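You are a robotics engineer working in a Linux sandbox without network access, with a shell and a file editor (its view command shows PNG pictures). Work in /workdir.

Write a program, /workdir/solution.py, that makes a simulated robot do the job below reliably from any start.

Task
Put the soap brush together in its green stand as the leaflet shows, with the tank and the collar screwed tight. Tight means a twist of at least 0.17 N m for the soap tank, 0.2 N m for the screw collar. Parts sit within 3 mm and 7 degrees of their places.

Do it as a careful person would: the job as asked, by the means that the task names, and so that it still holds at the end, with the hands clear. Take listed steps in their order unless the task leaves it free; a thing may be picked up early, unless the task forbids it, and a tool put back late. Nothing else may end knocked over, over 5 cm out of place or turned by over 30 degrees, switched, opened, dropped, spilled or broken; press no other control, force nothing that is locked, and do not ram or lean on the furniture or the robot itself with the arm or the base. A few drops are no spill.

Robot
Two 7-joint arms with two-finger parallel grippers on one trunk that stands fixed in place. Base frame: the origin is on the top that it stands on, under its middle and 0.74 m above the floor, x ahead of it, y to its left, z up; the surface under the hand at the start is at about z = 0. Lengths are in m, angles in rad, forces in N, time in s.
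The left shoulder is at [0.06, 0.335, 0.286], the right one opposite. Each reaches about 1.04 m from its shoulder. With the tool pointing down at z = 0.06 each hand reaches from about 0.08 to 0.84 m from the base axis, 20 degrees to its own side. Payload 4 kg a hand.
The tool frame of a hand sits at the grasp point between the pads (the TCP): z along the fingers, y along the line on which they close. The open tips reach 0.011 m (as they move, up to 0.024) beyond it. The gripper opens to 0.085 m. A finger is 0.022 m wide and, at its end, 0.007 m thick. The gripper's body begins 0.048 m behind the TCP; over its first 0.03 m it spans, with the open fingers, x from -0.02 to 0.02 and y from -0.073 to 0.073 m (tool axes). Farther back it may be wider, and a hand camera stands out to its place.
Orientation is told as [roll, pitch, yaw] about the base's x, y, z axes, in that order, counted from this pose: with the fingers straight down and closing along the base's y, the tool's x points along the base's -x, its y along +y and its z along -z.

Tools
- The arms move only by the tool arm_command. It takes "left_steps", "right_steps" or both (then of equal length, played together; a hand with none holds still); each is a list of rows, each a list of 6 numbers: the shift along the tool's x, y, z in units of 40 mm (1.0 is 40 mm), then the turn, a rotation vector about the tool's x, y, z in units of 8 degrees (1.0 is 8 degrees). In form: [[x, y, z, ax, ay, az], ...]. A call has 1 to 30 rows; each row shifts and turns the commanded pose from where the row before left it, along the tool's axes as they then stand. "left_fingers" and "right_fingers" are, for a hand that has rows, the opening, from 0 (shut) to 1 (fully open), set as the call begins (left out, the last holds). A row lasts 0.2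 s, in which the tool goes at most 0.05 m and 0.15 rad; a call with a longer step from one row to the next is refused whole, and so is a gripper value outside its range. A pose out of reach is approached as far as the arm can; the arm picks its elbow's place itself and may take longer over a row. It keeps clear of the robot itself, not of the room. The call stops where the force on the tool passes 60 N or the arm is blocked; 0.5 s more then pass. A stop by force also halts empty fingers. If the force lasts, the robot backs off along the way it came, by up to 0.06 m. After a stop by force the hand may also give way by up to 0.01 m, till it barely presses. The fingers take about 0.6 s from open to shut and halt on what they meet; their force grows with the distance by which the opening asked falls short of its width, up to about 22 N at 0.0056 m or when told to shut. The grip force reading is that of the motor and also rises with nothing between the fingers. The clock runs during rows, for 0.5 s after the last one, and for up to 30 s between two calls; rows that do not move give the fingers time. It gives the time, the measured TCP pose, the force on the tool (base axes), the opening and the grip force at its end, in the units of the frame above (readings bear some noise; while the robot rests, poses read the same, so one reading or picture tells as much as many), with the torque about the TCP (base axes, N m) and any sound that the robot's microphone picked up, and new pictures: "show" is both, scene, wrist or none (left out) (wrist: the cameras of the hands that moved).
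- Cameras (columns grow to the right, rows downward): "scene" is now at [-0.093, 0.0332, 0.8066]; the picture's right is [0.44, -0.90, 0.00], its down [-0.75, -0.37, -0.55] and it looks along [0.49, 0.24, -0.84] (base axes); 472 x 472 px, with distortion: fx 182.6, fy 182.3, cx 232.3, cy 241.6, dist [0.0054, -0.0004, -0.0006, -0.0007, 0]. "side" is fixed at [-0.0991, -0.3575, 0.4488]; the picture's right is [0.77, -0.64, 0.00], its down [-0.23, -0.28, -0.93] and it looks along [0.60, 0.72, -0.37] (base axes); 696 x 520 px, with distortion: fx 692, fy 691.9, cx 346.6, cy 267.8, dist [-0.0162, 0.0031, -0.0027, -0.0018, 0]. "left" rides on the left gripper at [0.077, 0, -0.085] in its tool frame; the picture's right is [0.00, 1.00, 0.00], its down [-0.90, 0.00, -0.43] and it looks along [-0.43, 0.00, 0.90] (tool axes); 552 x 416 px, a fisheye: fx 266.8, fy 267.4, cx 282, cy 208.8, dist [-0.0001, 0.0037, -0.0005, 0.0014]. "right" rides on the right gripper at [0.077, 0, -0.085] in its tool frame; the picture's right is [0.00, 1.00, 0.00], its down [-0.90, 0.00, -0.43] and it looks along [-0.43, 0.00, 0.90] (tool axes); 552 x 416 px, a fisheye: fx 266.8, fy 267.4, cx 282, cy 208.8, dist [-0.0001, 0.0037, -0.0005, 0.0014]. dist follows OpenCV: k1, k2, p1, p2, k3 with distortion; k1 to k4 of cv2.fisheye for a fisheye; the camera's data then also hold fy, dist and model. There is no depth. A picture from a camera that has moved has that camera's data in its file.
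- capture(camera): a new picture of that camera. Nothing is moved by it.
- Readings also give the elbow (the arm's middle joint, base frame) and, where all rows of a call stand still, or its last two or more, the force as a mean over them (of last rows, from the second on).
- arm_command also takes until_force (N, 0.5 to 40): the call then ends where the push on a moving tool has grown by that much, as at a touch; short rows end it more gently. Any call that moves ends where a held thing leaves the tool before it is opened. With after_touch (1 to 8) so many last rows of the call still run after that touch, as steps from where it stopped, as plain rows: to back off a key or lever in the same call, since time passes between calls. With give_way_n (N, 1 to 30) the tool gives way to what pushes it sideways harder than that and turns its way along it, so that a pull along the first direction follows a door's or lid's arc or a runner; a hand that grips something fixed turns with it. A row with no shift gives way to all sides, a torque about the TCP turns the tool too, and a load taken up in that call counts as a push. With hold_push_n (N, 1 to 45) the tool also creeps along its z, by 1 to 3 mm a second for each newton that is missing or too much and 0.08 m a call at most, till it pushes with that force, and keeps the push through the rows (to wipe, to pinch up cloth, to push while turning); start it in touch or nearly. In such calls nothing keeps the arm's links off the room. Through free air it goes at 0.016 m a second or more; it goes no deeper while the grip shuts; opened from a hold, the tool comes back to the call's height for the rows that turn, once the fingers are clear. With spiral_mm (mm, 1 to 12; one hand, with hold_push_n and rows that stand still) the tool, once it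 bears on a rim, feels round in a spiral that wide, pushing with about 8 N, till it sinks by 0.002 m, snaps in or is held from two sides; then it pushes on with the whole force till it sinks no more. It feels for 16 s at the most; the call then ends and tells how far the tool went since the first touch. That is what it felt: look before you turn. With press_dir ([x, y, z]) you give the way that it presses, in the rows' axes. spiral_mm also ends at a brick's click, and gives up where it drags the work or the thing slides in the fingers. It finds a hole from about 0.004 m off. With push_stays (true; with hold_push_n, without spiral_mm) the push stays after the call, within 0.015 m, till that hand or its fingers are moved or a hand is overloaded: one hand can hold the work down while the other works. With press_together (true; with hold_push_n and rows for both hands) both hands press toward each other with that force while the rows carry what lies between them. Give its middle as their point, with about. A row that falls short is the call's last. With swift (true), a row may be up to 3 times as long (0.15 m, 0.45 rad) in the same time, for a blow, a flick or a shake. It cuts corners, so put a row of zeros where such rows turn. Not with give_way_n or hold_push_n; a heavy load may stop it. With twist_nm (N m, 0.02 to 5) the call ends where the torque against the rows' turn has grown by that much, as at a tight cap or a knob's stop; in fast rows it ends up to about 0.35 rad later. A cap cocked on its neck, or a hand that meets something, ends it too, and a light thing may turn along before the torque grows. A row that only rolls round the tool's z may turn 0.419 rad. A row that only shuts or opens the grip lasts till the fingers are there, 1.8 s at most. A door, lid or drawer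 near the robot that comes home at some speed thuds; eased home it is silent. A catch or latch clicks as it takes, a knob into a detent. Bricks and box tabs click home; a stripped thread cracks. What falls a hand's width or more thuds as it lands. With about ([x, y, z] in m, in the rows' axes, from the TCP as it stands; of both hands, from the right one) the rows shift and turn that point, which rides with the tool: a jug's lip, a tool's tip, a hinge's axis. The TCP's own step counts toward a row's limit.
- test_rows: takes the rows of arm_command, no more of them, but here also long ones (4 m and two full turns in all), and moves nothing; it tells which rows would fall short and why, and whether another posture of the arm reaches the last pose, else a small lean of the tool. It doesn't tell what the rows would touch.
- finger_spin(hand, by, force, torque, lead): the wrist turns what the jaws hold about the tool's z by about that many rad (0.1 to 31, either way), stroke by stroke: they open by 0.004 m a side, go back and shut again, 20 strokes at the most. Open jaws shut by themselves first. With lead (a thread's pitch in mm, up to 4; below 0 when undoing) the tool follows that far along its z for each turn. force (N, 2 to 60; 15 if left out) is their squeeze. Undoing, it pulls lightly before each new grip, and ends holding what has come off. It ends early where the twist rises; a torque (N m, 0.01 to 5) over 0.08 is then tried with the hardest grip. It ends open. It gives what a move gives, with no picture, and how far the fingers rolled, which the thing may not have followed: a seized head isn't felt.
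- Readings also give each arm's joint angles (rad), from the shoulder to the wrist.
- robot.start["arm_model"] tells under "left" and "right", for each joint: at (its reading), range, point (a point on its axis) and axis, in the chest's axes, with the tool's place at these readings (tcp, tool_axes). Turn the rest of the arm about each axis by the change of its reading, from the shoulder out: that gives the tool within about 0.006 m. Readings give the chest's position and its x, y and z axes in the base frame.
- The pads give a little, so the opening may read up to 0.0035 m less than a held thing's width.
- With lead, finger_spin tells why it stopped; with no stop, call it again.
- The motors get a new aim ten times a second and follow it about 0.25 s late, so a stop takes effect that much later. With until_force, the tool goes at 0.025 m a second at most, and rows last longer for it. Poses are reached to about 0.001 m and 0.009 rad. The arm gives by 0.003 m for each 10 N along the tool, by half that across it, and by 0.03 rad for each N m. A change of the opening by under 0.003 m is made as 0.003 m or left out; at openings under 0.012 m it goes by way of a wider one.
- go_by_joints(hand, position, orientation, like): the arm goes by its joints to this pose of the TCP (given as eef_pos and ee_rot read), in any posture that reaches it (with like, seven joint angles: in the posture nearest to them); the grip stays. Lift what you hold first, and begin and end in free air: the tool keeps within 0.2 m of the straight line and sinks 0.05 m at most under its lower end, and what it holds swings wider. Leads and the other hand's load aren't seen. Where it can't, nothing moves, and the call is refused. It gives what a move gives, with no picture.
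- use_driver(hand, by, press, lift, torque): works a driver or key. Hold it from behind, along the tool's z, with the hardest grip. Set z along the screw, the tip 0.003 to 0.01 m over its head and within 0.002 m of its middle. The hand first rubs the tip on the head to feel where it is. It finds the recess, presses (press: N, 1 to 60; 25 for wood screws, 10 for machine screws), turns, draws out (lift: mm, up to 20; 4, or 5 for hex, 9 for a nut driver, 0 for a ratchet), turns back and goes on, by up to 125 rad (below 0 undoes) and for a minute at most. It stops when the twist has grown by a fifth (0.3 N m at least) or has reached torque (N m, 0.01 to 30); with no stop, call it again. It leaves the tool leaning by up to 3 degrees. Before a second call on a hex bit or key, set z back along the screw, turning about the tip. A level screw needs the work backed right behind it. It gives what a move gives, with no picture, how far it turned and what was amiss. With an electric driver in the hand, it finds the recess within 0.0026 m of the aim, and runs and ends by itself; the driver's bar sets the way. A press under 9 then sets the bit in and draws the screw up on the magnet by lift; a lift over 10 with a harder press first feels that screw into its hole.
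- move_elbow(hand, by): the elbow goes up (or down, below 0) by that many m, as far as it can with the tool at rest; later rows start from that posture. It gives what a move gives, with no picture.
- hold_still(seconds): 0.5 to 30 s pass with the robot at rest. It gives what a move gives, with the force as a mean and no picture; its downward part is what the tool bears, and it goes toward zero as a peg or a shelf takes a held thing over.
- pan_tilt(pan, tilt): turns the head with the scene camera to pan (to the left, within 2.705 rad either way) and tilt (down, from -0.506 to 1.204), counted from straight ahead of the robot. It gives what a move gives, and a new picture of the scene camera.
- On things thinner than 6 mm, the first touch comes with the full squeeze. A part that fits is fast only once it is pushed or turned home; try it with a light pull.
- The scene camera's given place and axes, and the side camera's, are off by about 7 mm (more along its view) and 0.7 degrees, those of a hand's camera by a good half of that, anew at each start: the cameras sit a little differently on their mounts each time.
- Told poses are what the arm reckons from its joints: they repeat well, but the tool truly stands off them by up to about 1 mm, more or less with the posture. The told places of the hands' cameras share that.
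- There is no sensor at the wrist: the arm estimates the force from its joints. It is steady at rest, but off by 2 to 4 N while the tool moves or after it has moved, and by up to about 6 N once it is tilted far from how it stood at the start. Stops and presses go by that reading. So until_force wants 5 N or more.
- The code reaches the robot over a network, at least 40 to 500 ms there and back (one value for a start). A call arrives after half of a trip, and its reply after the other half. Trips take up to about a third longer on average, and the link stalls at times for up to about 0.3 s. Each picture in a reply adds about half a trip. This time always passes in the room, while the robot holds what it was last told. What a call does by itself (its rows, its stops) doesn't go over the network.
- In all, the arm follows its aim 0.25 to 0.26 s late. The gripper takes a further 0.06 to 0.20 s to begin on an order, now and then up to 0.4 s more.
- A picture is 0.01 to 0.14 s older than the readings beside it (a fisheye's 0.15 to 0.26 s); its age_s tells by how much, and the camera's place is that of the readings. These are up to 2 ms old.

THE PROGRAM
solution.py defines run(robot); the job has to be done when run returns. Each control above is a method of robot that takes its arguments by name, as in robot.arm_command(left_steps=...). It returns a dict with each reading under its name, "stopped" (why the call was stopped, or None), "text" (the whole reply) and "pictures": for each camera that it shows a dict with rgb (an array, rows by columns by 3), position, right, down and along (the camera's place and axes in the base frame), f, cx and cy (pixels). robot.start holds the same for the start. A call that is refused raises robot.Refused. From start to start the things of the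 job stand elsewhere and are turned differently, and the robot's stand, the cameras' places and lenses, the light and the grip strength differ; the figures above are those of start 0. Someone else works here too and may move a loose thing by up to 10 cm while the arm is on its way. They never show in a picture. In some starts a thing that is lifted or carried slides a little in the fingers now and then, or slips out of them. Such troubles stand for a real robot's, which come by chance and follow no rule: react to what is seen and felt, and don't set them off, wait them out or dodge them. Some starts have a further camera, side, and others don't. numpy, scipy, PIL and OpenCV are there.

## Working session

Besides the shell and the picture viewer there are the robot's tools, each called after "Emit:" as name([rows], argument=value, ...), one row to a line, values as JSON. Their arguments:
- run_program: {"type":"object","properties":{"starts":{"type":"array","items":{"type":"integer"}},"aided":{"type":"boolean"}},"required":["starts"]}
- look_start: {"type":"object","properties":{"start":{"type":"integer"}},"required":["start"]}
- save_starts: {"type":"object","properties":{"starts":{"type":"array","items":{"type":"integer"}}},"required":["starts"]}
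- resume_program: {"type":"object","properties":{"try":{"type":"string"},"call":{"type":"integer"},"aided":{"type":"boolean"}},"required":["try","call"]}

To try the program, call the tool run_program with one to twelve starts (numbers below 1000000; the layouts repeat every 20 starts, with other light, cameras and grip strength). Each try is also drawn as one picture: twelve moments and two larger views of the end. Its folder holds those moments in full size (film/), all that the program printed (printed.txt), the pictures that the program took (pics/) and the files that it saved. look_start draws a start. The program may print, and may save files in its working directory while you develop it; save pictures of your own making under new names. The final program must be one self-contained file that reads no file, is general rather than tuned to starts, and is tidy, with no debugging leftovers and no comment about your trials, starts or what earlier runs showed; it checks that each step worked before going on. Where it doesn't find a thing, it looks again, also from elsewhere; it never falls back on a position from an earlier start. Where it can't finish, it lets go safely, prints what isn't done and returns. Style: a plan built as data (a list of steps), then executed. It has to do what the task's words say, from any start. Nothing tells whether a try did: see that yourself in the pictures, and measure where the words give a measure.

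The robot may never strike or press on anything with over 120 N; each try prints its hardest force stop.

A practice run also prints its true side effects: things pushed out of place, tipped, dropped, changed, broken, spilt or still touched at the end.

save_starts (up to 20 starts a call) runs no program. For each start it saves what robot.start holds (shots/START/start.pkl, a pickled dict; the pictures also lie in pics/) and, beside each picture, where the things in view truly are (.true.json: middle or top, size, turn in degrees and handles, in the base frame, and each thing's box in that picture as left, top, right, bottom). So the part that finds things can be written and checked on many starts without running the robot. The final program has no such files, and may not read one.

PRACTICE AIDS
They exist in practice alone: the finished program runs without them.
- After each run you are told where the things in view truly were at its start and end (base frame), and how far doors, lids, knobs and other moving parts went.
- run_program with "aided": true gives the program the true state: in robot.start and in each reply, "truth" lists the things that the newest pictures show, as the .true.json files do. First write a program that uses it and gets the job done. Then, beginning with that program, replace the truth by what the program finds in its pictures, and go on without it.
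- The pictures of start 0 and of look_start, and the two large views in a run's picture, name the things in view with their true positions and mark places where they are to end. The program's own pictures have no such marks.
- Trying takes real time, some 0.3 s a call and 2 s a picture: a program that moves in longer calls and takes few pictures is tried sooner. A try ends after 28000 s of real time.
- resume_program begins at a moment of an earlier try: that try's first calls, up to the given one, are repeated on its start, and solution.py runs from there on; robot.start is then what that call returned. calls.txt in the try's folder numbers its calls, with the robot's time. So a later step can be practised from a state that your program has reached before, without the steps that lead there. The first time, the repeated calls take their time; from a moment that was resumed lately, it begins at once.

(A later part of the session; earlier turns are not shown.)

```bash
cd /workdir && grep -n "" runs/034_start66/log.txt | sed -n '/== pick pump button/,$p' | cut -c1-220 | sed -n 1,16p; echo; grep -n "" runs/034_start76/log.txt | sed -n '/== pick screw collar/,$p' | cut -c1-200 | grep -E "PRINT|search_near|choose_|== (pick|set_down|find|stand)|collar\(|fingers=0 |force=" | sed -n 1,100p
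```

```text
641:== pick pump button
642:422 t876 arm r 2 fingers=0.553 364.5 238.4 145.7 r -0.005 1.183 -2.1 F -1.8 3.3 2.3 Tz -0.49 w 0.0472 0.0 q3 -0.03   
643:423 t879 go_ r 0  363.9 238.9 280.2 r -0.005 1.183 -2.1 F -0.8 4.0 0.7 Tz -0.38 w 0.0472 0.1 q3 -0.035   
644:424 t881 go_ r 0  407.0 284.4 262.6 r 0.164 0.997 -1.892 F -2.2 2.9 0.3 Tz -0.43 w 0.0472 0.1 q3 -0.016   
645:425 t884 go_ r 0  404.6 218.0 191.1 r 0.115 0.431 -1.864 F -0.8 1.6 0.2 Tz -0.14 w 0.0472 0.0 q3 -0.031   
646:426 t887 go_ r 0  413.3 145.4 212.2 r 0.082 0.045 -1.829 F 1.8 1.0 0.3 Tz 0.01 w 0.0472 0.1 q3 -0.019   
647:427 t890 go_ r 0  402.1 55.3 280.4 r -0.002 -0.33 -1.831 F 4.2 0.9 -0.8 Tz -0.04 w 0.0472 0.0 q3 0.007   
648:428 t892 go_ r 0  401.7 55.4 103.1 r 0.005 -0.33 -1.833 F 3.8 -0.4 0.4 Tz -0.01 w 0.0472 0.1 q3 -0.005   
649:429 PIC right pick pump button wall 971 
650:  # check_loose [-0.1  0.6  0.2]
651:430 t894 arm r 3 fingers=0.553 402.0 55.9 54.8 r 0.004 -0.332 -1.833 F 2.3 -0.1 0.2 Tz 0.05 w 0.0472 0.0 q3 -0.007   
652:431 PIC right pick pump button wall 972 
653:  # check_loose [-0.3  0.1  0.2]
654:432 t897 arm r 2 force=8 fingers=0.412 401.4 55.5 29.9 r 0.003 -0.33 -1.833 F 4.0 -1.0 0.1 Tz -0.04 w 0.0353 0.1 q3 -0.007   
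655:433 t898 arm r 2 fingers=0.218 402.2 55.8 30.3 r -0.002 -0.333 -1.831 F 2.7 -0.2 0.5 Tz 0.03 w 0.0164 19.4 q3 -0.009   
656:PRINT Setback: the fingers did not close on the pump button.

910:== pick screw collar
920:628 t1195 arm r 2 force=8 fingers=0.676 471.2 32.7 26.8 r 0.005 -0.33 -0.005 F 1.4 -0.5 1.4 Tz 0.06 w 0.0577 0.1 q3 0.052   
921:629 t1197 arm r 2 fingers=0 471.1 32.5 26.4 r 0.003 -0.328 -0.002 F 0.1 -1.7 0.6 Tz 0.08 w 0.0441 34.9 q3 0.051   collar(476,33,7,-117,0)
922:630 t1198 arm r 2  471.1 32.4 102.1 r 0.003 -0.328 -0.002 F 0.6 0.0 -1.5 Tz 0.12 w 0.0441 34.8 q3 -0.016   collar(476,33,83,-117,0)
923:== set_down 
924:631 t1200 go_ r 0  471.2 32.9 170.1 r 0.003 -0.328 -0.003 F 1.9 -1.1 -1.5 Tz 0.1 w 0.0441 34.3 q3 -0.042   collar(476,33,151,-117,0)
925:632 t1203 go_ r 0  321.5 -47.4 90.0 r -0.143 0.457 -0.407 F 0.9 1.5 -1.7 Tz 0.1 w 0.0441 34.8 q3 -0.059   collar(311,-46,73,-130,46)
926:633 t1206 go_ r 0  304.1 25.9 170.7 r -0.01 1.241 -0.796 F -0.5 4.0 -1.8 Tz 0.45 w 0.0441 34.1 q3 -0.056   collar(291,39,166,-135,90)
927:634 t1207 go_ r 0  303.6 26.3 89.4 r -0.009 1.239 -0.794 F -0.5 5.6 -0.4 Tz 0.57 w 0.0441 34.2 q3 -0.054   collar(290,40,84,-135,90)
928:635 t1208 arm r 2  304.0 26.3 49.3 r -0.009 1.241 -0.794 F -1.0 4.1 -0.3 Tz 0.39 w 0.0441 34.9 q3 -0.063   collar(291,40,44,-135,90)
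929:636 t1211 arm r 10 force=6 303.6 26.3 26.9 r -0.011 1.241 -0.796 F -0.2 4.2 1.3 Tz 0.7 w 0.0441 34.2 q3 -0.052 STOP in row 10 (right hand): force  collar(290,40,22,-135,90)
931:637 t1212 arm r 2 fingers=0.707 303.6 26.3 26.9 r -0.011 1.241 -0.796 F -0.3 4.4 0.7 Tz 0.71 w 0.06 0.0 q3 -0.052   collar(296,46,22,-135,90)
932:638 t1213 arm r 2  303.7 26.4 100.8 r -0.011 1.236 -0.796 F -0.5 4.3 -1.0 Tz 0.36 w 0.06 0.0 q3 -0.056   collar(287,37,22,-135,90)
940:  # search_near [0.6 0.  0. ] l90 h-45
941:== pick screw collar
949:649 t1232 arm r 3 force=8 fingers=0.682 286.6 36.2 37.3 r -0.002 -0.328 -0.786 F -0.2 -2.0 0.9 Tz 0.08 w 0.058 0.0 q3 0.01   
950:650 t1234 arm r 2 fingers=0 286.5 36.1 37.3 r 0.0 -0.328 -0.786 F -0.7 -1.8 0.3 Tz 0.07 w 0.0435 34.2 q3 0.01   collar(287,36,22,-135,90)
951:651 t1235 arm r 2  286.5 35.8 112.9 r 0.0 -0.328 -0.786 F -0.7 -0.5 -1.1 Tz 0.11 w 0.0435 34.8 q3 -0.005   collar(287,36,97,-135,90)
952:== set_down 
953:652 t1242 go_ r 0  335.9 12.1 82.0 r 0.815 -0.049 -2.164 F -1.0 -2.3 0.3 Tz 0.3 w 0.0435 34.8 q3 0.01   collar(347,10,72,154,100)
954:653 t1248 go_ r 0  364.7 73.6 77.9 r 0.016 1.241 2.901 F -0.8 -2.9 0.2 Tz 0.53 w 0.0435 35.1 q3 0.023   collar(379,70,77,91,180)
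955:654 t1249 arm r 2  364.7 74.1 37.3 r -0.005 1.239 2.876 F -0.1 -2.7 0.2 Tz 0.55 w 0.0435 34.7 q3 0.031   collar(379,70,37,91,180)
956:655 t1252 arm r 10 force=6 365.1 73.8 23.1 r -0.003 1.237 2.878 F -0.5 -2.7 0.8 Tz 0.57 w 0.0435 35.5 q3 0.033 STOP in row 8 (right hand): force  collar(380,70,22,91,180)
957:656 t1253 arm r 4 force=6 365.6 73.9 22.7 r -0.002 1.232 2.882 F 1.0 -3.3 2.1 Tz 0.45 w 0.0435 34.2 q3 0.033 STOP in row 3 (right hand): force  collar(380,70,22,91,179)
958:657 t1254 arm r 4 force=6 365.8 74.1 22.2 r 0.0 1.225 2.885 F 0.9 -2.7 1.5 Tz 0.46 w 0.0435 35.2 q3 0.033 STOP in row 4 (right hand): force  collar(381,70,21,91,179)
960:658 t1255 arm r 2 fingers=0.7 365.1 74.0 22.5 r -0.002 1.231 2.881 F 1.6 -3.8 2.3 Tz 0.5 w 0.0597 0.1 q3 0.033   collar(379,71,7,91,180)
969:  # search_near [-0.4 -0.2  0. ] l180 h-8
970:== stand_up screw collar
971:  # choose_lift ('right', 0.009, 0.0, -0.35, 1.22)
972:== pick screw collar
980:670 t1276 arm r 2 force=8 fingers=0.682 387.0 69.4 26.0 r 0.002 -0.352 2.998 F -0.9 2.2 0.2 Tz 0.17 w 0.0589 0.1 q3 -0.009   
981:671 t1278 arm r 2 fingers=0 386.9 69.3 25.8 r 0.002 -0.351 2.998 F -1.0 2.2 0.2 Tz 0.17 w 0.0432 34.8 q3 -0.009   
982:672 t1279 arm r 2  386.4 69.6 100.8 r 0.002 -0.351 2.998 F 0.2 1.1 -1.0 Tz 0.1 w 0.0432 34.6 q3 -0.003   collar(378,71,82,92,180)
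983:== set_down 
984:673 t1281 go_ r 0  386.2 69.5 130.5 r 0.002 -0.351 2.998 F 0.0 -0.3 -2.2 Tz -0.08 w 0.0432 35.2 q3 -0.002   collar(377,71,112,92,180)
985:674 t1287 go_ r 0  316.3 29.4 107.7 r -0.828 0.007 -1.968 F 0.3 3.8 -1.3 Tz 0.37 w 0.0432 34.9 q3 -0.056   collar(302,34,94,170,129)
986:675 t1293 go_ r 0  303.8 26.7 129.8 r -0.007 1.225 -0.794 F -0.6 3.8 -1.4 Tz 0.4 w 0.0432 35.1 q3 -0.065   collar(291,40,121,-135,90)
987:676 t1294 go_ r 0  303.2 26.6 91.3 r -0.005 1.225 -0.79 F -0.7 4.3 0.1 Tz 0.5 w 0.0432 34.6 q3 -0.054   collar(290,40,83,-135,90)
988:677 t1295 arm r 2  303.7 26.6 51.1 r -0.005 1.225 -0.794 F -0.5 4.0 0.4 Tz 0.46 w 0.0432 34.7 q3 -0.065   collar(291,40,43,-135,90)
989:678 t1298 arm r 10 force=6 303.7 26.6 30.1 r -0.005 1.225 -0.792 F -1.0 4.6 1.8 Tz 0.57 w 0.0432 34.8 q3 -0.054 STOP in row 10 (right hand): force  collar(291,40,22,-135,90)
991:679 t1299 arm r 2 fingers=0.696 303.7 26.6 30.1 r -0.005 1.225 -0.792 F -0.9 4.5 1.1 Tz 0.58 w 0.0592 0.1 q3 -0.054   collar(293,43,22,-135,90)
1000:  # search_near [ 0.5 -0.8  0. ] l90 h-45
1001:== stand_up screw collar
1002:  # choose_lift ('right', 0.009, 0.0, -0.35, 1.22)
1003:== pick screw collar
1011:691 t1323 arm r 3 force=8 fingers=0.682 301.3 34.2 37.0 r -0.002 -0.35 2.36 F 0.8 -0.2 -0.5 Tz 0.19 w 0.0583 0.0 q3 -0.058   
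1012:692 t1325 arm r 2 fingers=0 301.3 34.2 37.3 r -0.003 -0.35 2.36 F 0.9 -0.2 -0.5 Tz 0.2 w 0.0441 34.3 q3 -0.058   
1013:693 t1326 arm r 2  300.6 34.5 112.5 r -0.003 -0.349 2.359 F 1.4 1.3 -1.7 Tz 0.08 w 0.0441 34.5 q3 0.003   collar(293,43,97,-135,90)
1014:== set_down 
1015:694 t1333 go_ r 0  269.4 69.8 81.8 r -0.794 -0.111 -2.389 F 1.1 1.5 -0.1 Tz 0.15 w 0.0441 34.3 q3 -0.052   collar(255,75,70,-54,98)
1016:695 t1340 go_ r 0  327.3 116.5 78.4 r -0.009 1.222 -1.058 F -1.0 4.4 1.0 Tz 0.26 w 0.0441 34.0 q3 -0.049   collar(320,130,67,29,180)
1017:696 t1341 arm r 2  327.8 116.9 39.1 r -0.007 1.223 -1.056 F 0.0 3.0 0.7 Tz 0.34 w 0.0441 33.9 q3 -0.04   collar(320,130,28,29,180)
1018:697 t1344 arm r 10 force=6 327.9 116.6 20.6 r -0.003 1.213 -1.052 F -1.2 3.5 0.4 Tz 0.21 w 0.0441 34.5 q3 -0.044 STOP in row 10 (right hand): force  collar(321,130,9,29,180)
1019:698 t1345 arm r 3 force=6 327.9 116.9 20.6 r 0.012 1.213 -1.04 F -1.2 4.4 1.2 Tz 0.25 w 0.0441 34.3 q3 -0.047 STOP in row 3 (right hand): force  
1020:699 t1346 arm r 3 force=6 328.1 117.0 19.8 r 0.005 1.206 -1.047 F -0.8 4.1 1.4 Tz 0.25 w 0.0441 34.7 q3 -0.045 STOP in row 3 (right hand): force  collar(321,130,8,29,179)
1022:700 t1347 arm r 2 fingers=0.707 327.8 116.7 20.3 r 0.002 1.211 -1.051 F -0.9 4.7 2.6 Tz 0.25 w 0.06 0.1 q3 -0.047   collar(321,130,7,29,180)
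1031:  # search_near [-0.1 -0.7  0. ] l180 h-8
1032:== stand_up screw collar
1033:  # choose_lift ('right', 0.009, 0.0, -0.35, 1.22)
1034:== pick screw collar
1042:712 t1372 arm r 2 force=8 fingers=0.682 328.2 129.4 26.2 r 0.0 -0.349 3.0 F -0.5 1.2 0.1 Tz 0.18 w 0.058 0.1 q3 -0.009   
1043:713 t1373 arm r 2 fingers=0 328.3 129.3 26.1 r 0.0 -0.349 3.0 F -0.7 1.3 0.3 Tz 0.18 w 0.0435 34.5 q3 -0.009   collar(321,131,7,29,180)
1044:714 t1374 arm r 2  328.4 128.4 101.5 r 0.0 -0.349 3.0 F -0.6 1.4 -1.7 Tz 0.06 w 0.0435 35.3 q3 0.0   collar(321,130,82,29,180)
1045:== set_down 
1046:715 t1381 go_ r 0  292.7 52.7 72.4 r -0.822 -0.031 -1.958 F -0.8 3.5 -0.6 Tz 0.35 w 0.0435 34.2 q3 -0.038   collar(279,57,58,83,131)
1047:716 t1387 go_ r 0  304.0 26.8 90.8 r -0.007 1.222 -0.794 F -1.6 4.9 -0.9 Tz 0.4 w 0.0435 34.6 q3 -0.07   collar(291,40,83,-135,90)
1048:717 t1388 arm r 2  303.7 26.3 50.9 r -0.007 1.222 -0.794 F -0.8 5.4 0.6 Tz 0.66 w 0.0435 35.0 q3 -0.056   collar(291,40,43,-135,90)
1049:718 t1391 arm r 10 force=6 303.6 26.1 29.2 r -0.009 1.225 -0.792 F -1.3 4.1 1.0 Tz 0.42 w 0.0435 34.3 q3 -0.063 STOP in row 10 (right hand): force  collar(290,40,22,-135,90)
1051:719 t1392 arm r 2 fingers=0.7 303.5 26.0 29.0 r 0.005 1.221 -0.78 F -0.8 3.2 0.1 Tz 0.38 w 0.0597 0.0 q3 -0.063   collar(290,39,22,-135,90)
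1060:  # search_near [ 0.1 -0.1  0. ] l90 h-45
1061:== stand_up screw collar
1062:  # choose_lift ('right', 0.009, 0.0, -0.35, 1.22)
1063:== pick screw collar
1071:731 t1417 arm r 3 force=8 fingers=0.682 297.0 30.9 37.5 r 0.004 -0.349 2.356 F 0.3 0.8 1.3 Tz 0.11 w 0.0583 0.0 q3 -0.049   
1072:732 t1419 arm r 2 fingers=0 297.0 30.9 37.3 r 0.004 -0.349 2.356 F 0.5 0.8 1.5 Tz 0.11 w 0.0432 34.8 q3 -0.049   collar(289,39,22,-135,90)
1073:733 t1420 arm r 2  297.0 30.8 112.9 r 0.002 -0.349 2.356 F 0.6 0.5 -1.3 Tz -0.02 w 0.0432 34.7 q3 0.014   collar(289,39,98,-135,90)
1074:== set_down 
1075:734 t1428 go_ r 0  267.9 67.7 82.1 r -0.796 -0.112 -2.391 F 0.4 0.8 -1.1 Tz 0.06 w 0.0432 34.7 q3 -0.042   collar(255,73,71,-62,98)
1076:735 t1434 go_ r 0  327.5 117.1 78.9 r 0.004 1.223 -1.047 F -1.3 3.1 -0.1 Tz 0.11 w 0.0432 35.0 q3 -0.045   collar(320,130,68,-24,180)
1077:736 t1435 arm r 2  328.1 116.9 39.0 r 0.004 1.225 -1.046 F -0.8 4.1 -0.1 Tz 0.37 w 0.0432 34.8 q3 -0.054   collar(321,130,28,-24,180)
1078:737 t1438 arm r 10 force=6 328.1 116.9 20.5 r 0.002 1.213 -1.049 F -0.3 2.7 0.8 Tz 0.29 w 0.0432 34.5 q3 -0.056 STOP in row 10 (right hand): force  collar(321,130,10,-24,180)
1079:738 t1439 arm r 3 force=6 327.7 117.4 20.2 r 0.014 1.209 -1.04 F -0.1 4.1 1.0 Tz 0.32 w 0.0432 34.7 q3 -0.058 STOP in row 3 (right hand): force  collar(321,130,9,-24,179)
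1080:739 t1440 arm r 3 force=6 328.2 116.8 20.3 r 0.005 1.211 -1.045 F -1.3 4.4 2.0 Tz 0.18 w 0.0432 34.6 q3 -0.058 STOP in row 3 (right hand): force  
1082:740 t1442 arm r 2 fingers=0.696 328.0 116.6 20.7 r -0.004 1.216 -1.052 F -1.0 3.9 2.5 Tz 0.26 w 0.0597 0.0 q3 -0.059   collar(321,129,7,-25,180)
1091:  # search_near [ 0.2 -0.2  0. ] l180 h-8
1092:PRINT Setback: the screw collar does not stay upright.
1095:748 t1460 arm r 2 force=20 319.8 130.0 169.9 r 0.0 0.001 -1.573 F -0.6 -0.4 -1.9 Tz -0.08 w 0.0737 0.1 q3 -0.016   
1099:== stand_up screw collar
1100:  # choose_lift ('left', 0.008, 0.0, -0.35, 1.22)
1101:== pick screw collar
1110:758 t1477 arm l 2 force=8 fingers=0.682 328.7 128.8 26.3 r -0.004 -0.347 3.006 F -1.6 0.2 0.5 Tz -0.05 w 0.058 0.1 q3 -0.019   
1111:759 t1479 arm l 2 fingers=0 328.8 128.7 26.5 r -0.004 -0.347 3.006 F -1.7 0.2 0.6 Tz -0.05 w 0.0435 35.1 q3 -0.019   collar(321,130,7,-24,180)
1112:760 t1480 arm l 2  328.5 129.0 101.7 r 0.002 -0.351 3.004 F -0.2 -0.4 -1.3 Tz -0.08 w 0.0435 34.8 q3 -0.016   collar(321,130,82,-24,180)
1113:== set_down 
1114:761 t1486 arm l 19  310.3 113.0 91.3 r -0.01 1.22 -2.105 F -0.7 0.8 0.4 Tz -0.2 w 0.0435 34.7 q3 0.663   collar(320,129,83,-29,90)
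1115:762 t1487 arm l 2  310.6 113.2 50.8 r -0.009 1.222 -2.102 F -0.5 1.1 0.5 Tz -0.24 w 0.0435 34.7 q3 0.635   collar(320,129,43,-29,90)
1116:763 t1490 arm l 10 force=6 310.1 112.5 30.2 r -0.007 1.22 -2.102 F -1.6 1.4 1.5 Tz -0.26 w 0.0435 34.2 q3 0.621 STOP in row 10 (left hand): force  collar(320,129,22,-29,90)
1118:764 t1491 arm l 2 fingers=0.7 310.1 112.5 30.2 r -0.007 1.22 -2.102 F -1.5 1.4 0.7 Tz -0.26 w 0.0597 0.0 q3 0.621   collar(313,132,22,150,90)
1119:765 t1492 arm l 2  310.1 113.4 104.1 r -0.007 1.218 -2.103 F -0.2 0.9 0.0 Tz -0.09 w 0.0597 0.0 q3 0.681   collar(298,141,22,150,90)
1127:  # search_near [-0.8  0.6  0. ] l90 h60
```

```bash
cd /workdir && grep -A1 -E "fingers=0.218" runs/0[23]*/log.txt | grep -v "^--" | sed -E 's/ r [-0-9. ]+ F [-0-9. ]+ Tz [-0-9.]+//' | cut -c6-200
```

```text
026_start1/log.txt:231 t409 arm l 2 fingers=0.218 263.3 62.0 30.4 w 0.0204 4.1 q3 -0.834  ['stops so far: 1, the hardest at 69 N'] button(263,62,10,-56,0)
026_start1/log.txt-232 PIC left gripped pump button wall 745 
026_start3/log.txt:244 t398 arm r 2 fingers=0.218 442.7 -129.0 31.3 w 0.0201 4.9 q3 0.012   button(443,-129,10,-63,0)
026_start3/log.txt-245 PIC right gripped pump button wall 796 
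026_start7/log.txt:244 t445 arm l 2 fingers=0.218 277.3 -26.5 31.2 w 0.02 4.7 q3 -0.009  ['stops so far: 1, the hardest at 65 N'] button(276,-26,10,101,0)
026_start7/log.txt-245 PIC left gripped pump button wall 841 
029_start21/log.txt:213 t406 arm l 2 fingers=0.218 264.0 61.9 31.4 w 0.02 3.7 q3 0.052   button(264,62,10,-57,0)
029_start21/log.txt-214 t407 arm l 2  263.6 61.7 106.8 w 0.02 4.0 q3 0.096   button(264,62,85,-57,0)
029_start22/log.txt:183 t364 arm l 2 fingers=0 218.8 284.3 42.6 w 0.0536 26.8 q3 -0.476   valve(219,288,47,-170,0) spring(220,288,63,180,0) piston(221,288,80,178,0)
029_start22/log.txt-184 t367 go_ r 0  491.3 -284.8 318.0 w 0.0777 0.1 q3 0.056   
029_start22/log.txt:241 t507 arm l 2 fingers=0 218.6 284.0 42.8 w 0.0536 26.4 q3 -0.475   head(219,289,25,86,0) spring(220,288,63,-179,0) piston(221,288,80,179,0)
029_start22/log.txt-242 t510 go_ r 0  491.2 -284.3 317.6 w 0.0777 0.0 q3 0.059   head(219,288,25,86,0)
030_start42/log.txt:123 t217 arm l 2 fingers=0 218.8 290.3 42.4 w 0.0536 33.7 q3 -0.042   valve(218,286,47,175,0) spring(218,286,63,170,0) tank(219,285,66,-143,0)
030_start42/log.txt-124 t218 arm r 2 fingers=0.913 329.9 -479.7 339.8 w 0.0777 0.1 q3 0.08   head(219,285,25,85,0)
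030_start42/log.txt:132 t234 arm r 5 nm=0.6 fingers=0 218.0 286.1 89.9 w 0.0521 35.8 q3 0.147   tank(219,285,66,-174,0)
030_start42/log.txt-  # twist 0.21 [0, 0, 0, 0, 0, 31]
030_start42/log.txt:134 t238 arm r 5 nm=0.6 fingers=0 218.0 286.1 90.3 w 0.0517 35.2 q3 0.133   tank(219,285,66,154,0)
030_start42/log.txt-  # twist 0.22 [0, 0, 0, 0, 0, 63]
030_start42/log.txt:136 t242 arm r 5 nm=0.6 fingers=0 218.2 285.7 89.3 w 0.0517 35.5 q3 0.147   head(219,286,25,85,0) tank(219,285,65,123,0)
030_start42/log.txt-  # twist 0.18 [0, 0, 0, 0, 0, 94]
030_start42/log.txt:138 t246 arm r 5 nm=0.6 fingers=0 218.2 285.8 88.5 w 0.0521 35.5 q3 0.126   valve(218,286,46,175,0) spring(218,286,63,169,0) tank(219,285,65,92,0)
030_start42/log.txt-  # twist 0.27 [0, 0, 0, 0, 0, 126]
030_start42/log.txt:142 t254 arm r 5 nm=0.6 fingers=0 218.1 285.8 87.5 w 0.0521 35.1 q3 0.126   spring(218,286,63,169,0) tank(219,285,65,29,0)
030_start42/log.txt-  # twist 0.28 [0, 0, 0, 0, 0, 189]
030_start42/log.txt:144 t259 arm r 5 nm=0.6 fingers=0 218.2 285.5 87.1 w 0.0517 36.0 q3 0.138   tank(219,285,64,-3,0)
030_start42/log.txt-  # twist 0.27 [0, 0, 0, 0, 0, 220]
030_start42/log.txt:148 t267 arm r 5 nm=0.6 fingers=0 218.0 286.3 86.6 w 0.0521 35.6 q3 0.138   tank(219,285,64,-66,0)
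030_start42/log.txt-  # twist 0.21 [0, 0, 0, 0, 0, 283]
030_start42/log.txt:150 t271 arm r 5 nm=0.6 fingers=0 218.3 285.6 86.1 w 0.0512 35.1 q3 0.124   head(219,286,25,85,0) piston(218,286,80,172,0) tank(219,285,64,-97,0)
030_start42/log.txt-  # twist 0.28 [0, 0, 0, 0, 0, 315]
030_start42/log.txt:152 t276 arm r 5 nm=0.6 fingers=0 218.1 286.2 85.6 w 0.0521 36.0 q3 0.138   head(219,285,25,85,0) tank(219,285,63,-129,0)
030_start42/log.txt-  # twist 0.22 [0, 0, 0, 0, 0, 346]
030_start42/log.txt:154 t280 arm r 5 nm=0.6 fingers=0 218.2 286.0 85.8 w 0.0517 35.0 q3 0.133   head(219,286,25,85,0) tank(219,286,63,-160,0)
030_start42/log.txt-  # twist 0.26 [0, 0, 0, 0, 0, 378]
030_start42/log.txt:156 t284 arm r 5 nm=0.6 fingers=0 218.1 285.9 86.0 w 0.0512 35.1 q3 0.147   valve(218,286,46,175,0) spring(218,287,63,169,0) tank(219,286,63,169,0)
030_start42/log.txt-  # twist 0.26 [0, 0, 0, 0, 0, 410]
030_start42/log.txt:158 t288 arm r 5 nm=0.6 fingers=0 218.3 286.1 85.7 w 0.0521 35.8 q3 0.136   valve(218,286,46,175,0) piston(219,286,80,171,0) tank(219,286,62,137,0)
030_start42/log.txt-  # twist 0.13 [0, 0, 0, 0, 0, 441]
030_start42/log.txt:162 t297 arm r 5 nm=0.6 fingers=0 218.0 286.1 85.8 w 0.0517 35.5 q3 0.164   tank(219,286,62,75,0)
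030_start42/log.txt-  # twist 0.28 [0, 0, 0, 0, 0, 504]
030_start42/log.txt:164 t301 arm r 5 nm=0.6 fingers=0 218.1 286.3 85.9 w 0.0517 35.9 q3 0.175   head(219,286,25,84,0) valve(218,286,46,175,0) spring(218,286,63,169,0) piston(219,286,80,171,0) tan
030_start42/log.txt-  # twist 0.34 [0, 0, 0, 0, 0, 535]
030_start42/log.txt:166 t306 arm r 5 nm=0.6 fingers=0 218.2 286.3 85.7 w 0.0512 36.0 q3 0.187   head(219,286,25,84,0) piston(219,286,80,171,0) tank(219,286,61,13,0)
030_start42/log.txt-  # twist 0.29 [0, 0, 0, 0, 0, 566]
030_start42/log.txt:172 t320 arm r 5 nm=0.6 fingers=0 218.1 285.6 85.9 w 0.0517 35.3 q3 0.216   head(219,286,25,84,0) valve(218,287,47,174,0) spring(219,287,63,169,0) piston(219,287,80,171,0) tan
030_start42/log.txt-  # twist 0.30 [0, 0, 0, 0, 0, 660]
030_start42/log.txt:174 t325 arm r 3 nm=0.6 fingers=0 218.8 285.7 86.0 w 0.0521 35.8 q3 0.131   valve(218,287,47,174,0) spring(219,287,63,169,0) tank(219,287,61,-87,0)
030_start42/log.txt-  # twist 0.65 [0, 0, 0, 0, 0, 668]
030_start42/log.txt:200 t374 arm r 2 fingers=0.218 227.0 46.0 31.7 w 0.0204 5.4 q3 -0.01 STOP in row 2 (right hand): the held thing left the tool  button(228,46,10,49,0)
030_start42/log.txt-201 t376 arm r 2  226.5 45.6 107.0 w 0.0199 3.8 q3 -0.019   button(227,45,85,49,0)
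030_start42/log.txt:241 t452 arm l 2 fingers=0 218.6 289.7 43.5 w 0.0531 35.2 q3 -0.028   stand(220,286,11,130,0) head(219,285,25,83,0) valve(218,285,46,172,0) piston(218,285,80,171,0) button(218
030_start42/log.txt-242 t453 arm r 2 fingers=0.818 330.2 -479.7 340.2 w 0.0695 0.0 q3 0.084   
030_start48/log.txt:271 t491 arm r 2 fingers=0.218 190.4 106.1 30.8 w 0.0209 3.0 q3 -0.002   
030_start48/log.txt-272 t492 arm r 2  190.1 106.4 106.9 w 0.0209 3.4 q3 -0.009   button(190,106,86,-101,0)
030_start51/log.txt:266 t491 arm r 2 fingers=0.218 272.7 -23.6 31.4 w 0.02 4.8 q3 -0.023   button(273,-24,10,-121,0)
030_start51/log.txt-267 t492 arm r 2  273.5 -23.7 106.1 w 0.02 4.4 q3 -0.037   button(274,-24,85,-121,0)
030_start52/log.txt:201 t339 arm r 2 fingers=0.218 83.4 217.0 33.3 w 0.0199 4.0 q3 -0.052   
030_start52/log.txt-202 t340 arm r 2  83.7 216.3 108.9 w 0.0199 3.3 q3 -0.106   button(85,220,85,-93,0)
030_start54/log.txt:120 t233 arm l 2 fingers=0 218.3 185.6 42.3 w 0.0532 31.0 q3 -0.459   stand(216,183,11,-4,0) head(215,183,25,-162,0) valve(215,184,47,-3,0) spring(215,184,63,176,0) piston(214
030_start54/log.txt-121 t235 arm r 2 fingers=0.913 330.0 -479.8 339.9 w 0.078 0.0 q3 0.147   
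030_start54/log.txt:203 t411 arm r 2 fingers=0.218 300.1 203.5 31.6 w 0.0204 3.3 q3 -0.007   
030_start54/log.txt-204 t412 arm r 2  300.0 203.5 106.2 w 0.0204 3.5 q3 -0.009   button(300,203,85,115,0)
030_start54/log.txt:289 t590 arm l 2 fingers=0 218.4 186.7 42.7 w 0.0532 31.0 q3 -0.447   valve(216,185,47,-3,0) spring(215,185,63,176,0) piston(215,185,80,-76,0) button(216,184,96,130,0)
030_start54/log.txt-290 t592 arm r 2 fingers=0.818 330.1 -480.3 340.1 w 0.0696 0.1 q3 0.171   
032_start46/log.txt:138 t254 arm r 2 fingers=0.218 401.6 55.0 29.9 w 0.02 4.0 q3 -0.009   button(400,48,10,111,1)
032_start46/log.txt-139 t256 arm r 2  401.9 55.2 105.3 w 0.02 4.2 q3 -0.019   button(400,48,86,111,1)
032_start46/log.txt:331 t578 arm r 2 fingers=0.218 417.0 79.7 28.5 w 0.0316 34.0 q3 -0.007   
032_start46/log.txt-332 t579 arm r 2  416.7 79.1 104.7 w 0.0316 33.9 q3 -0.005   
033_start66/log.txt:214 t502 arm r 2 fingers=0.218 401.5 55.8 29.4 w 0.0203 5.0 q3 -0.028 STOP in row 2 (right hand): the held thing left the tool  button(400,48,10,111,1)
033_start66/log.txt-215 t503 arm r 2  401.4 55.4 105.2 w 0.0187 0.0 q3 -0.037 STOP in row 2 (right hand): the held thing left the tool  button(401,64,10,112,0)
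034_start66/log.txt:433 t898 arm r 2 fingers=0.218 402.2 55.8 30.3 w 0.0164 19.4 q3 -0.009   
034_start66/log.txt-PRINT Setback: the fingers did not close on the pump button.
034_start66/log.txt:481 t1002 arm l 2 fingers=0.218 402.7 55.2 31.1 w 0.0167 20.8 q3 -0.079   button(400,48,11,111,1)
034_start66/log.txt-PRINT Setback: the fingers did not close on the pump button.
034_start76/log.txt:544 t1033 arm r 2 fingers=0.218 298.7 31.2 30.7 w 0.02 4.4 q3 -0.016   button(290,32,10,70,0)
034_start76/log.txt-545 t1034 arm r 2  299.0 30.9 105.1 w 0.02 5.0 q3 -0.005   button(291,31,85,70,0)
034_start76/log.txt:565 t1075 arm r 2 fingers=0.218 290.7 37.4 29.2 w 0.0316 34.5 q3 0.0   button(291,37,13,-131,108)
034_start76/log.txt-566 t1076 arm r 2  290.3 37.3 104.3 w 0.0316 34.8 q3 -0.021   button(291,37,88,-131,108)
034_start76/log.txt:589 t1126 arm r 2 fingers=0.218 385.3 68.0 28.5 w 0.0223 13.8 q3 0.051   
034_start76/log.txt-590 t1127 arm r 2  385.4 67.9 103.4 w 0.0223 14.1 q3 -0.028   button(398,65,88,78,108)
034_start76/log.txt:610 t1169 arm r 2 fingers=0.218 380.0 69.9 30.8 w 0.0215 0.9 q3 -0.012 STOP in row 2 (right hand): the held thing left the tool  button(380,70,10,-116,0)
034_start76/log.txt-611 t1170 arm r 2  379.7 69.9 106.4 w 0.02 4.6 q3 -0.017   button(380,70,85,-116,0)
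```

```bash
cd /workdir && ls -la . src dev && wc -l src/*.py && cat dev/build.sh
```

```text
.:
total 984
drwxr-xr-x  9 agent agent   4096 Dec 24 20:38 .
drwxr-xr-x 22 root  root    4096 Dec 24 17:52 ..
drwxr-xr-x  2 agent agent   4096 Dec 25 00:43 dev
-rw-r--r--  1 agent agent 856010 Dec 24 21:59 m.png
-rw-r--r--  1 agent agent    706 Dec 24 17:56 mont.py
drwxr-xr-x  2 agent agent   4096 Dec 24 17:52 pics
drwxr-xr-x 67 agent agent   4096 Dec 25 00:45 runs
drwxr-xr-x 22 agent agent   4096 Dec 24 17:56 shots
-rw-r--r--  1 agent agent    734 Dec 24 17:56 show.py
-rw-r--r--  1 agent agent  88644 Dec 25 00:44 solution.py
drwxr-xr-x  2 agent agent   4096 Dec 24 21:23 src
drwxr-xr-x  3 agent agent   4096 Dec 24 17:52 start0
-rw-r--r--  1 agent agent    477 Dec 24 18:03 t1.py
-rw-r--r--  1 agent agent    620 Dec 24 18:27 t2.py
-rw-r--r--  1 agent agent    691 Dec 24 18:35 t3.py
-rw-r--r--  1 agent agent    491 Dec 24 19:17 t4.py
drwxr-xr-x  2 agent agent   4096 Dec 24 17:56 v

dev:
total 209056
drwxr-xr-x 2 agent agent     4096 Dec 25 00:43 .
drwxr-xr-x 9 agent agent     4096 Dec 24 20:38 ..
-rw-r--r-- 1 agent agent     4470 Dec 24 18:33 base.py
-rwxr-xr-x 1 agent agent      252 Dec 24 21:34 build.sh
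-rw-r--r-- 1 agent agent    18431 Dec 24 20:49 cal.pkl
-rw-r--r-- 1 agent agent      522 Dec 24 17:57 e1.py
-rw-r--r-- 1 agent agent     1128 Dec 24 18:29 e10.py
-rw-r--r-- 1 agent agent     1958 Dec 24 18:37 e11.py
-rw-r--r-- 1 agent agent     2040 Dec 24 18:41 e12.py
-rw-r--r-- 1 agent agent      643 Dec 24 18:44 e13.py
-rw-r--r-- 1 agent agent      806 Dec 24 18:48 e14.py
-rw-r--r-- 1 agent agent      651 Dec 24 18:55 e15.py
-rw-r--r-- 1 agent agent     2202 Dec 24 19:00 e16.py
-rw-r--r-- 1 agent agent     1197 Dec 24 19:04 e17.py
-rw-r--r-- 1 agent agent      711 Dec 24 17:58 e2.py
-rw-r--r-- 1 agent agent     1615 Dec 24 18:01 e3.py
-rw-r--r-- 1 agent agent     1735 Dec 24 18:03 e4.py
-rw-r--r-- 1 agent agent     1330 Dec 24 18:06 e5.py
-rw-r--r-- 1 agent agent     1758 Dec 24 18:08 e6.py
-rw-r--r-- 1 agent agent      557 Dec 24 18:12 e7.py
-rw-r--r-- 1 agent agent      565 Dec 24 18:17 e8.py
-rw-r--r-- 1 agent agent      894 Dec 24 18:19 e9.py
-rw-r--r-- 1 agent agent      239 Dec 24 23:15 ed.py
-rw-r--r-- 1 agent agent 88194581 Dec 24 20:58 fingercams.pkl
-rw-r--r-- 1 agent agent      454 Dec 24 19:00 hops.py
-rw-r--r-- 1 agent agent    10753 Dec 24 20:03 job_aided.py
-rw-r--r-- 1 agent agent      728 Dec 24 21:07 job_survey.py
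-rw-r--r-- 1 agent agent     1587 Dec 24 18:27 kin.py
-rw-r--r-- 1 agent agent     1114 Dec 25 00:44 lay.py
-rw-r--r-- 1 agent agent    50446 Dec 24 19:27 layouts.pkl
-rw-r--r-- 1 agent agent     3642 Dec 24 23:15 lib.py
-rw-r--r-- 1 agent agent     3893 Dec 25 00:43 mock.py
-rw-r--r-- 1 agent agent      797 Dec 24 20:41 mounts.pkl
-rw-r--r-- 1 agent agent  3036835 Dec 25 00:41 out.png
-rw-r--r-- 1 agent agent     2066 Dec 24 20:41 p1.py
-rw-r--r-- 1 agent agent     2915 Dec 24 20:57 p10.py
-rw-r--r-- 1 agent agent      262 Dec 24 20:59 p11.py
-rw-r--r-- 1 agent agent     1027 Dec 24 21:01 p12.py
-rw-r--r-- 1 agent agent     2043 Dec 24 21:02 p13.py
-rw-r--r-- 1 agent agent      521 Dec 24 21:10 p14.py
-rw-r--r-- 1 agent agent      906 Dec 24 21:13 p15.py
-rw-r--r-- 1 agent agent     1970 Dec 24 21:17 p16.py
-rw-r--r-- 1 agent agent      395 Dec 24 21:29 p17.py
-rw-r--r-- 1 agent agent     2136 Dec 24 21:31 p18.py
-rw-r--r-- 1 agent agent     1417 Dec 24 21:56 p19.py
-rw-r--r-- 1 agent agent     1778 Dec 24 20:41 p2.py
-rw-r--r-- 1 agent agent     1638 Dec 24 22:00 p20.py
-rw-r--r-- 1 agent agent      290 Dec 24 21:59 p21.py
-rw-r--r-- 1 agent agent      607 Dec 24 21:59 p22.py
-rw-r--r-- 1 agent agent      551 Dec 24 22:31 p23.py
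-rw-r--r-- 1 agent agent      845 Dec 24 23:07 p24.py
-rw-r--r-- 1 agent agent     1251 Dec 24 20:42 p3.py
-rw-r--r-- 1 agent agent     2001 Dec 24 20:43 p4.py
-rw-r--r-- 1 agent agent     2683 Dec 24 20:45 p5.py
-rw-r--r-- 1 agent agent     2469 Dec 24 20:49 p6.py
-rw-r--r-- 1 agent agent      803 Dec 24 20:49 p7.py
-rw-r--r-- 1 agent agent     1505 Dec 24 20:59 p8.py
-rw-r--r-- 1 agent agent      715 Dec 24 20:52 p9.py
-rw-r--r-- 1 agent agent      818 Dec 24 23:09 q1.py
-rw-r--r-- 1 agent agent      883 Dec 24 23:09 q2.py
-rw-r--r-- 1 agent agent     1304 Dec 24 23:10 q3.py
-rw-r--r-- 1 agent agent      921 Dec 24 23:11 q4.py
-rw-r--r-- 1 agent agent      761 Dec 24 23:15 q5.py
-rw-r--r-- 1 agent agent      646 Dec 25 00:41 q6.py
-rw-r--r-- 1 agent agent      824 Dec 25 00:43 q7.py
-rw-r--r-- 1 agent agent      307 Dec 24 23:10 qlib.py
-rw-r--r-- 1 agent agent     3867 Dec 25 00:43 recorder.py
-rw-r--r-- 1 agent agent 61238596 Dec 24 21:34 rooms.pkl
-rw-r--r-- 1 agent agent 61238596 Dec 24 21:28 rooms_min.pkl
-rw-r--r-- 1 agent agent     1650 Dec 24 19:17 survey.py
-rw-r--r-- 1 agent agent      888 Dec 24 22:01 tw.py
-rw-r--r-- 1 agent agent     2507 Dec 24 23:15 wrap.py
-rw-r--r-- 1 agent agent     1570 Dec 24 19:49 x1.py

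src:
total 96
drwxr-xr-x 2 agent agent  4096 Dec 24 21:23 .
drwxr-xr-x 9 agent agent  4096 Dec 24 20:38 ..
-rw-r--r-- 1 agent agent  7842 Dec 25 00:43 a_geometry.py
-rw-r--r-- 1 agent agent  5491 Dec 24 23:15 b_parts.py
-rw-r--r-- 1 agent agent  7782 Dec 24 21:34 c_view.py
-rw-r--r-- 1 agent agent  7696 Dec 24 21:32 d_edges.py
-rw-r--r-- 1 agent agent  8263 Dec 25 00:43 d_find.py
-rw-r--r-- 1 agent agent 12022 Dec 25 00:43 e_motion.py
-rw-r--r-- 1 agent agent 12191 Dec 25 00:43 f_plans.py
-rw-r--r-- 1 agent agent 19869 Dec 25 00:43 g_job.py
  182 src/a_geometry.py
  115 src/b_parts.py
  144 src/c_view.py
  150 src/d_edges.py
  154 src/d_find.py
  229 src/e_motion.py
  252 src/f_plans.py
  403 src/g_job.py
 1629 total
#!/bin/bash
cd /workdir
if [ "$1" = final ]; then cat src/[a-z]_*.py > solution.py; else cat src/[a-z]_*.py dev/recorder.py dev/wrap.py $1 > solution.py; fi
python -c "import ast;ast.parse(open('/workdir/solution.py').read())"; wc -l solution.py; date
```

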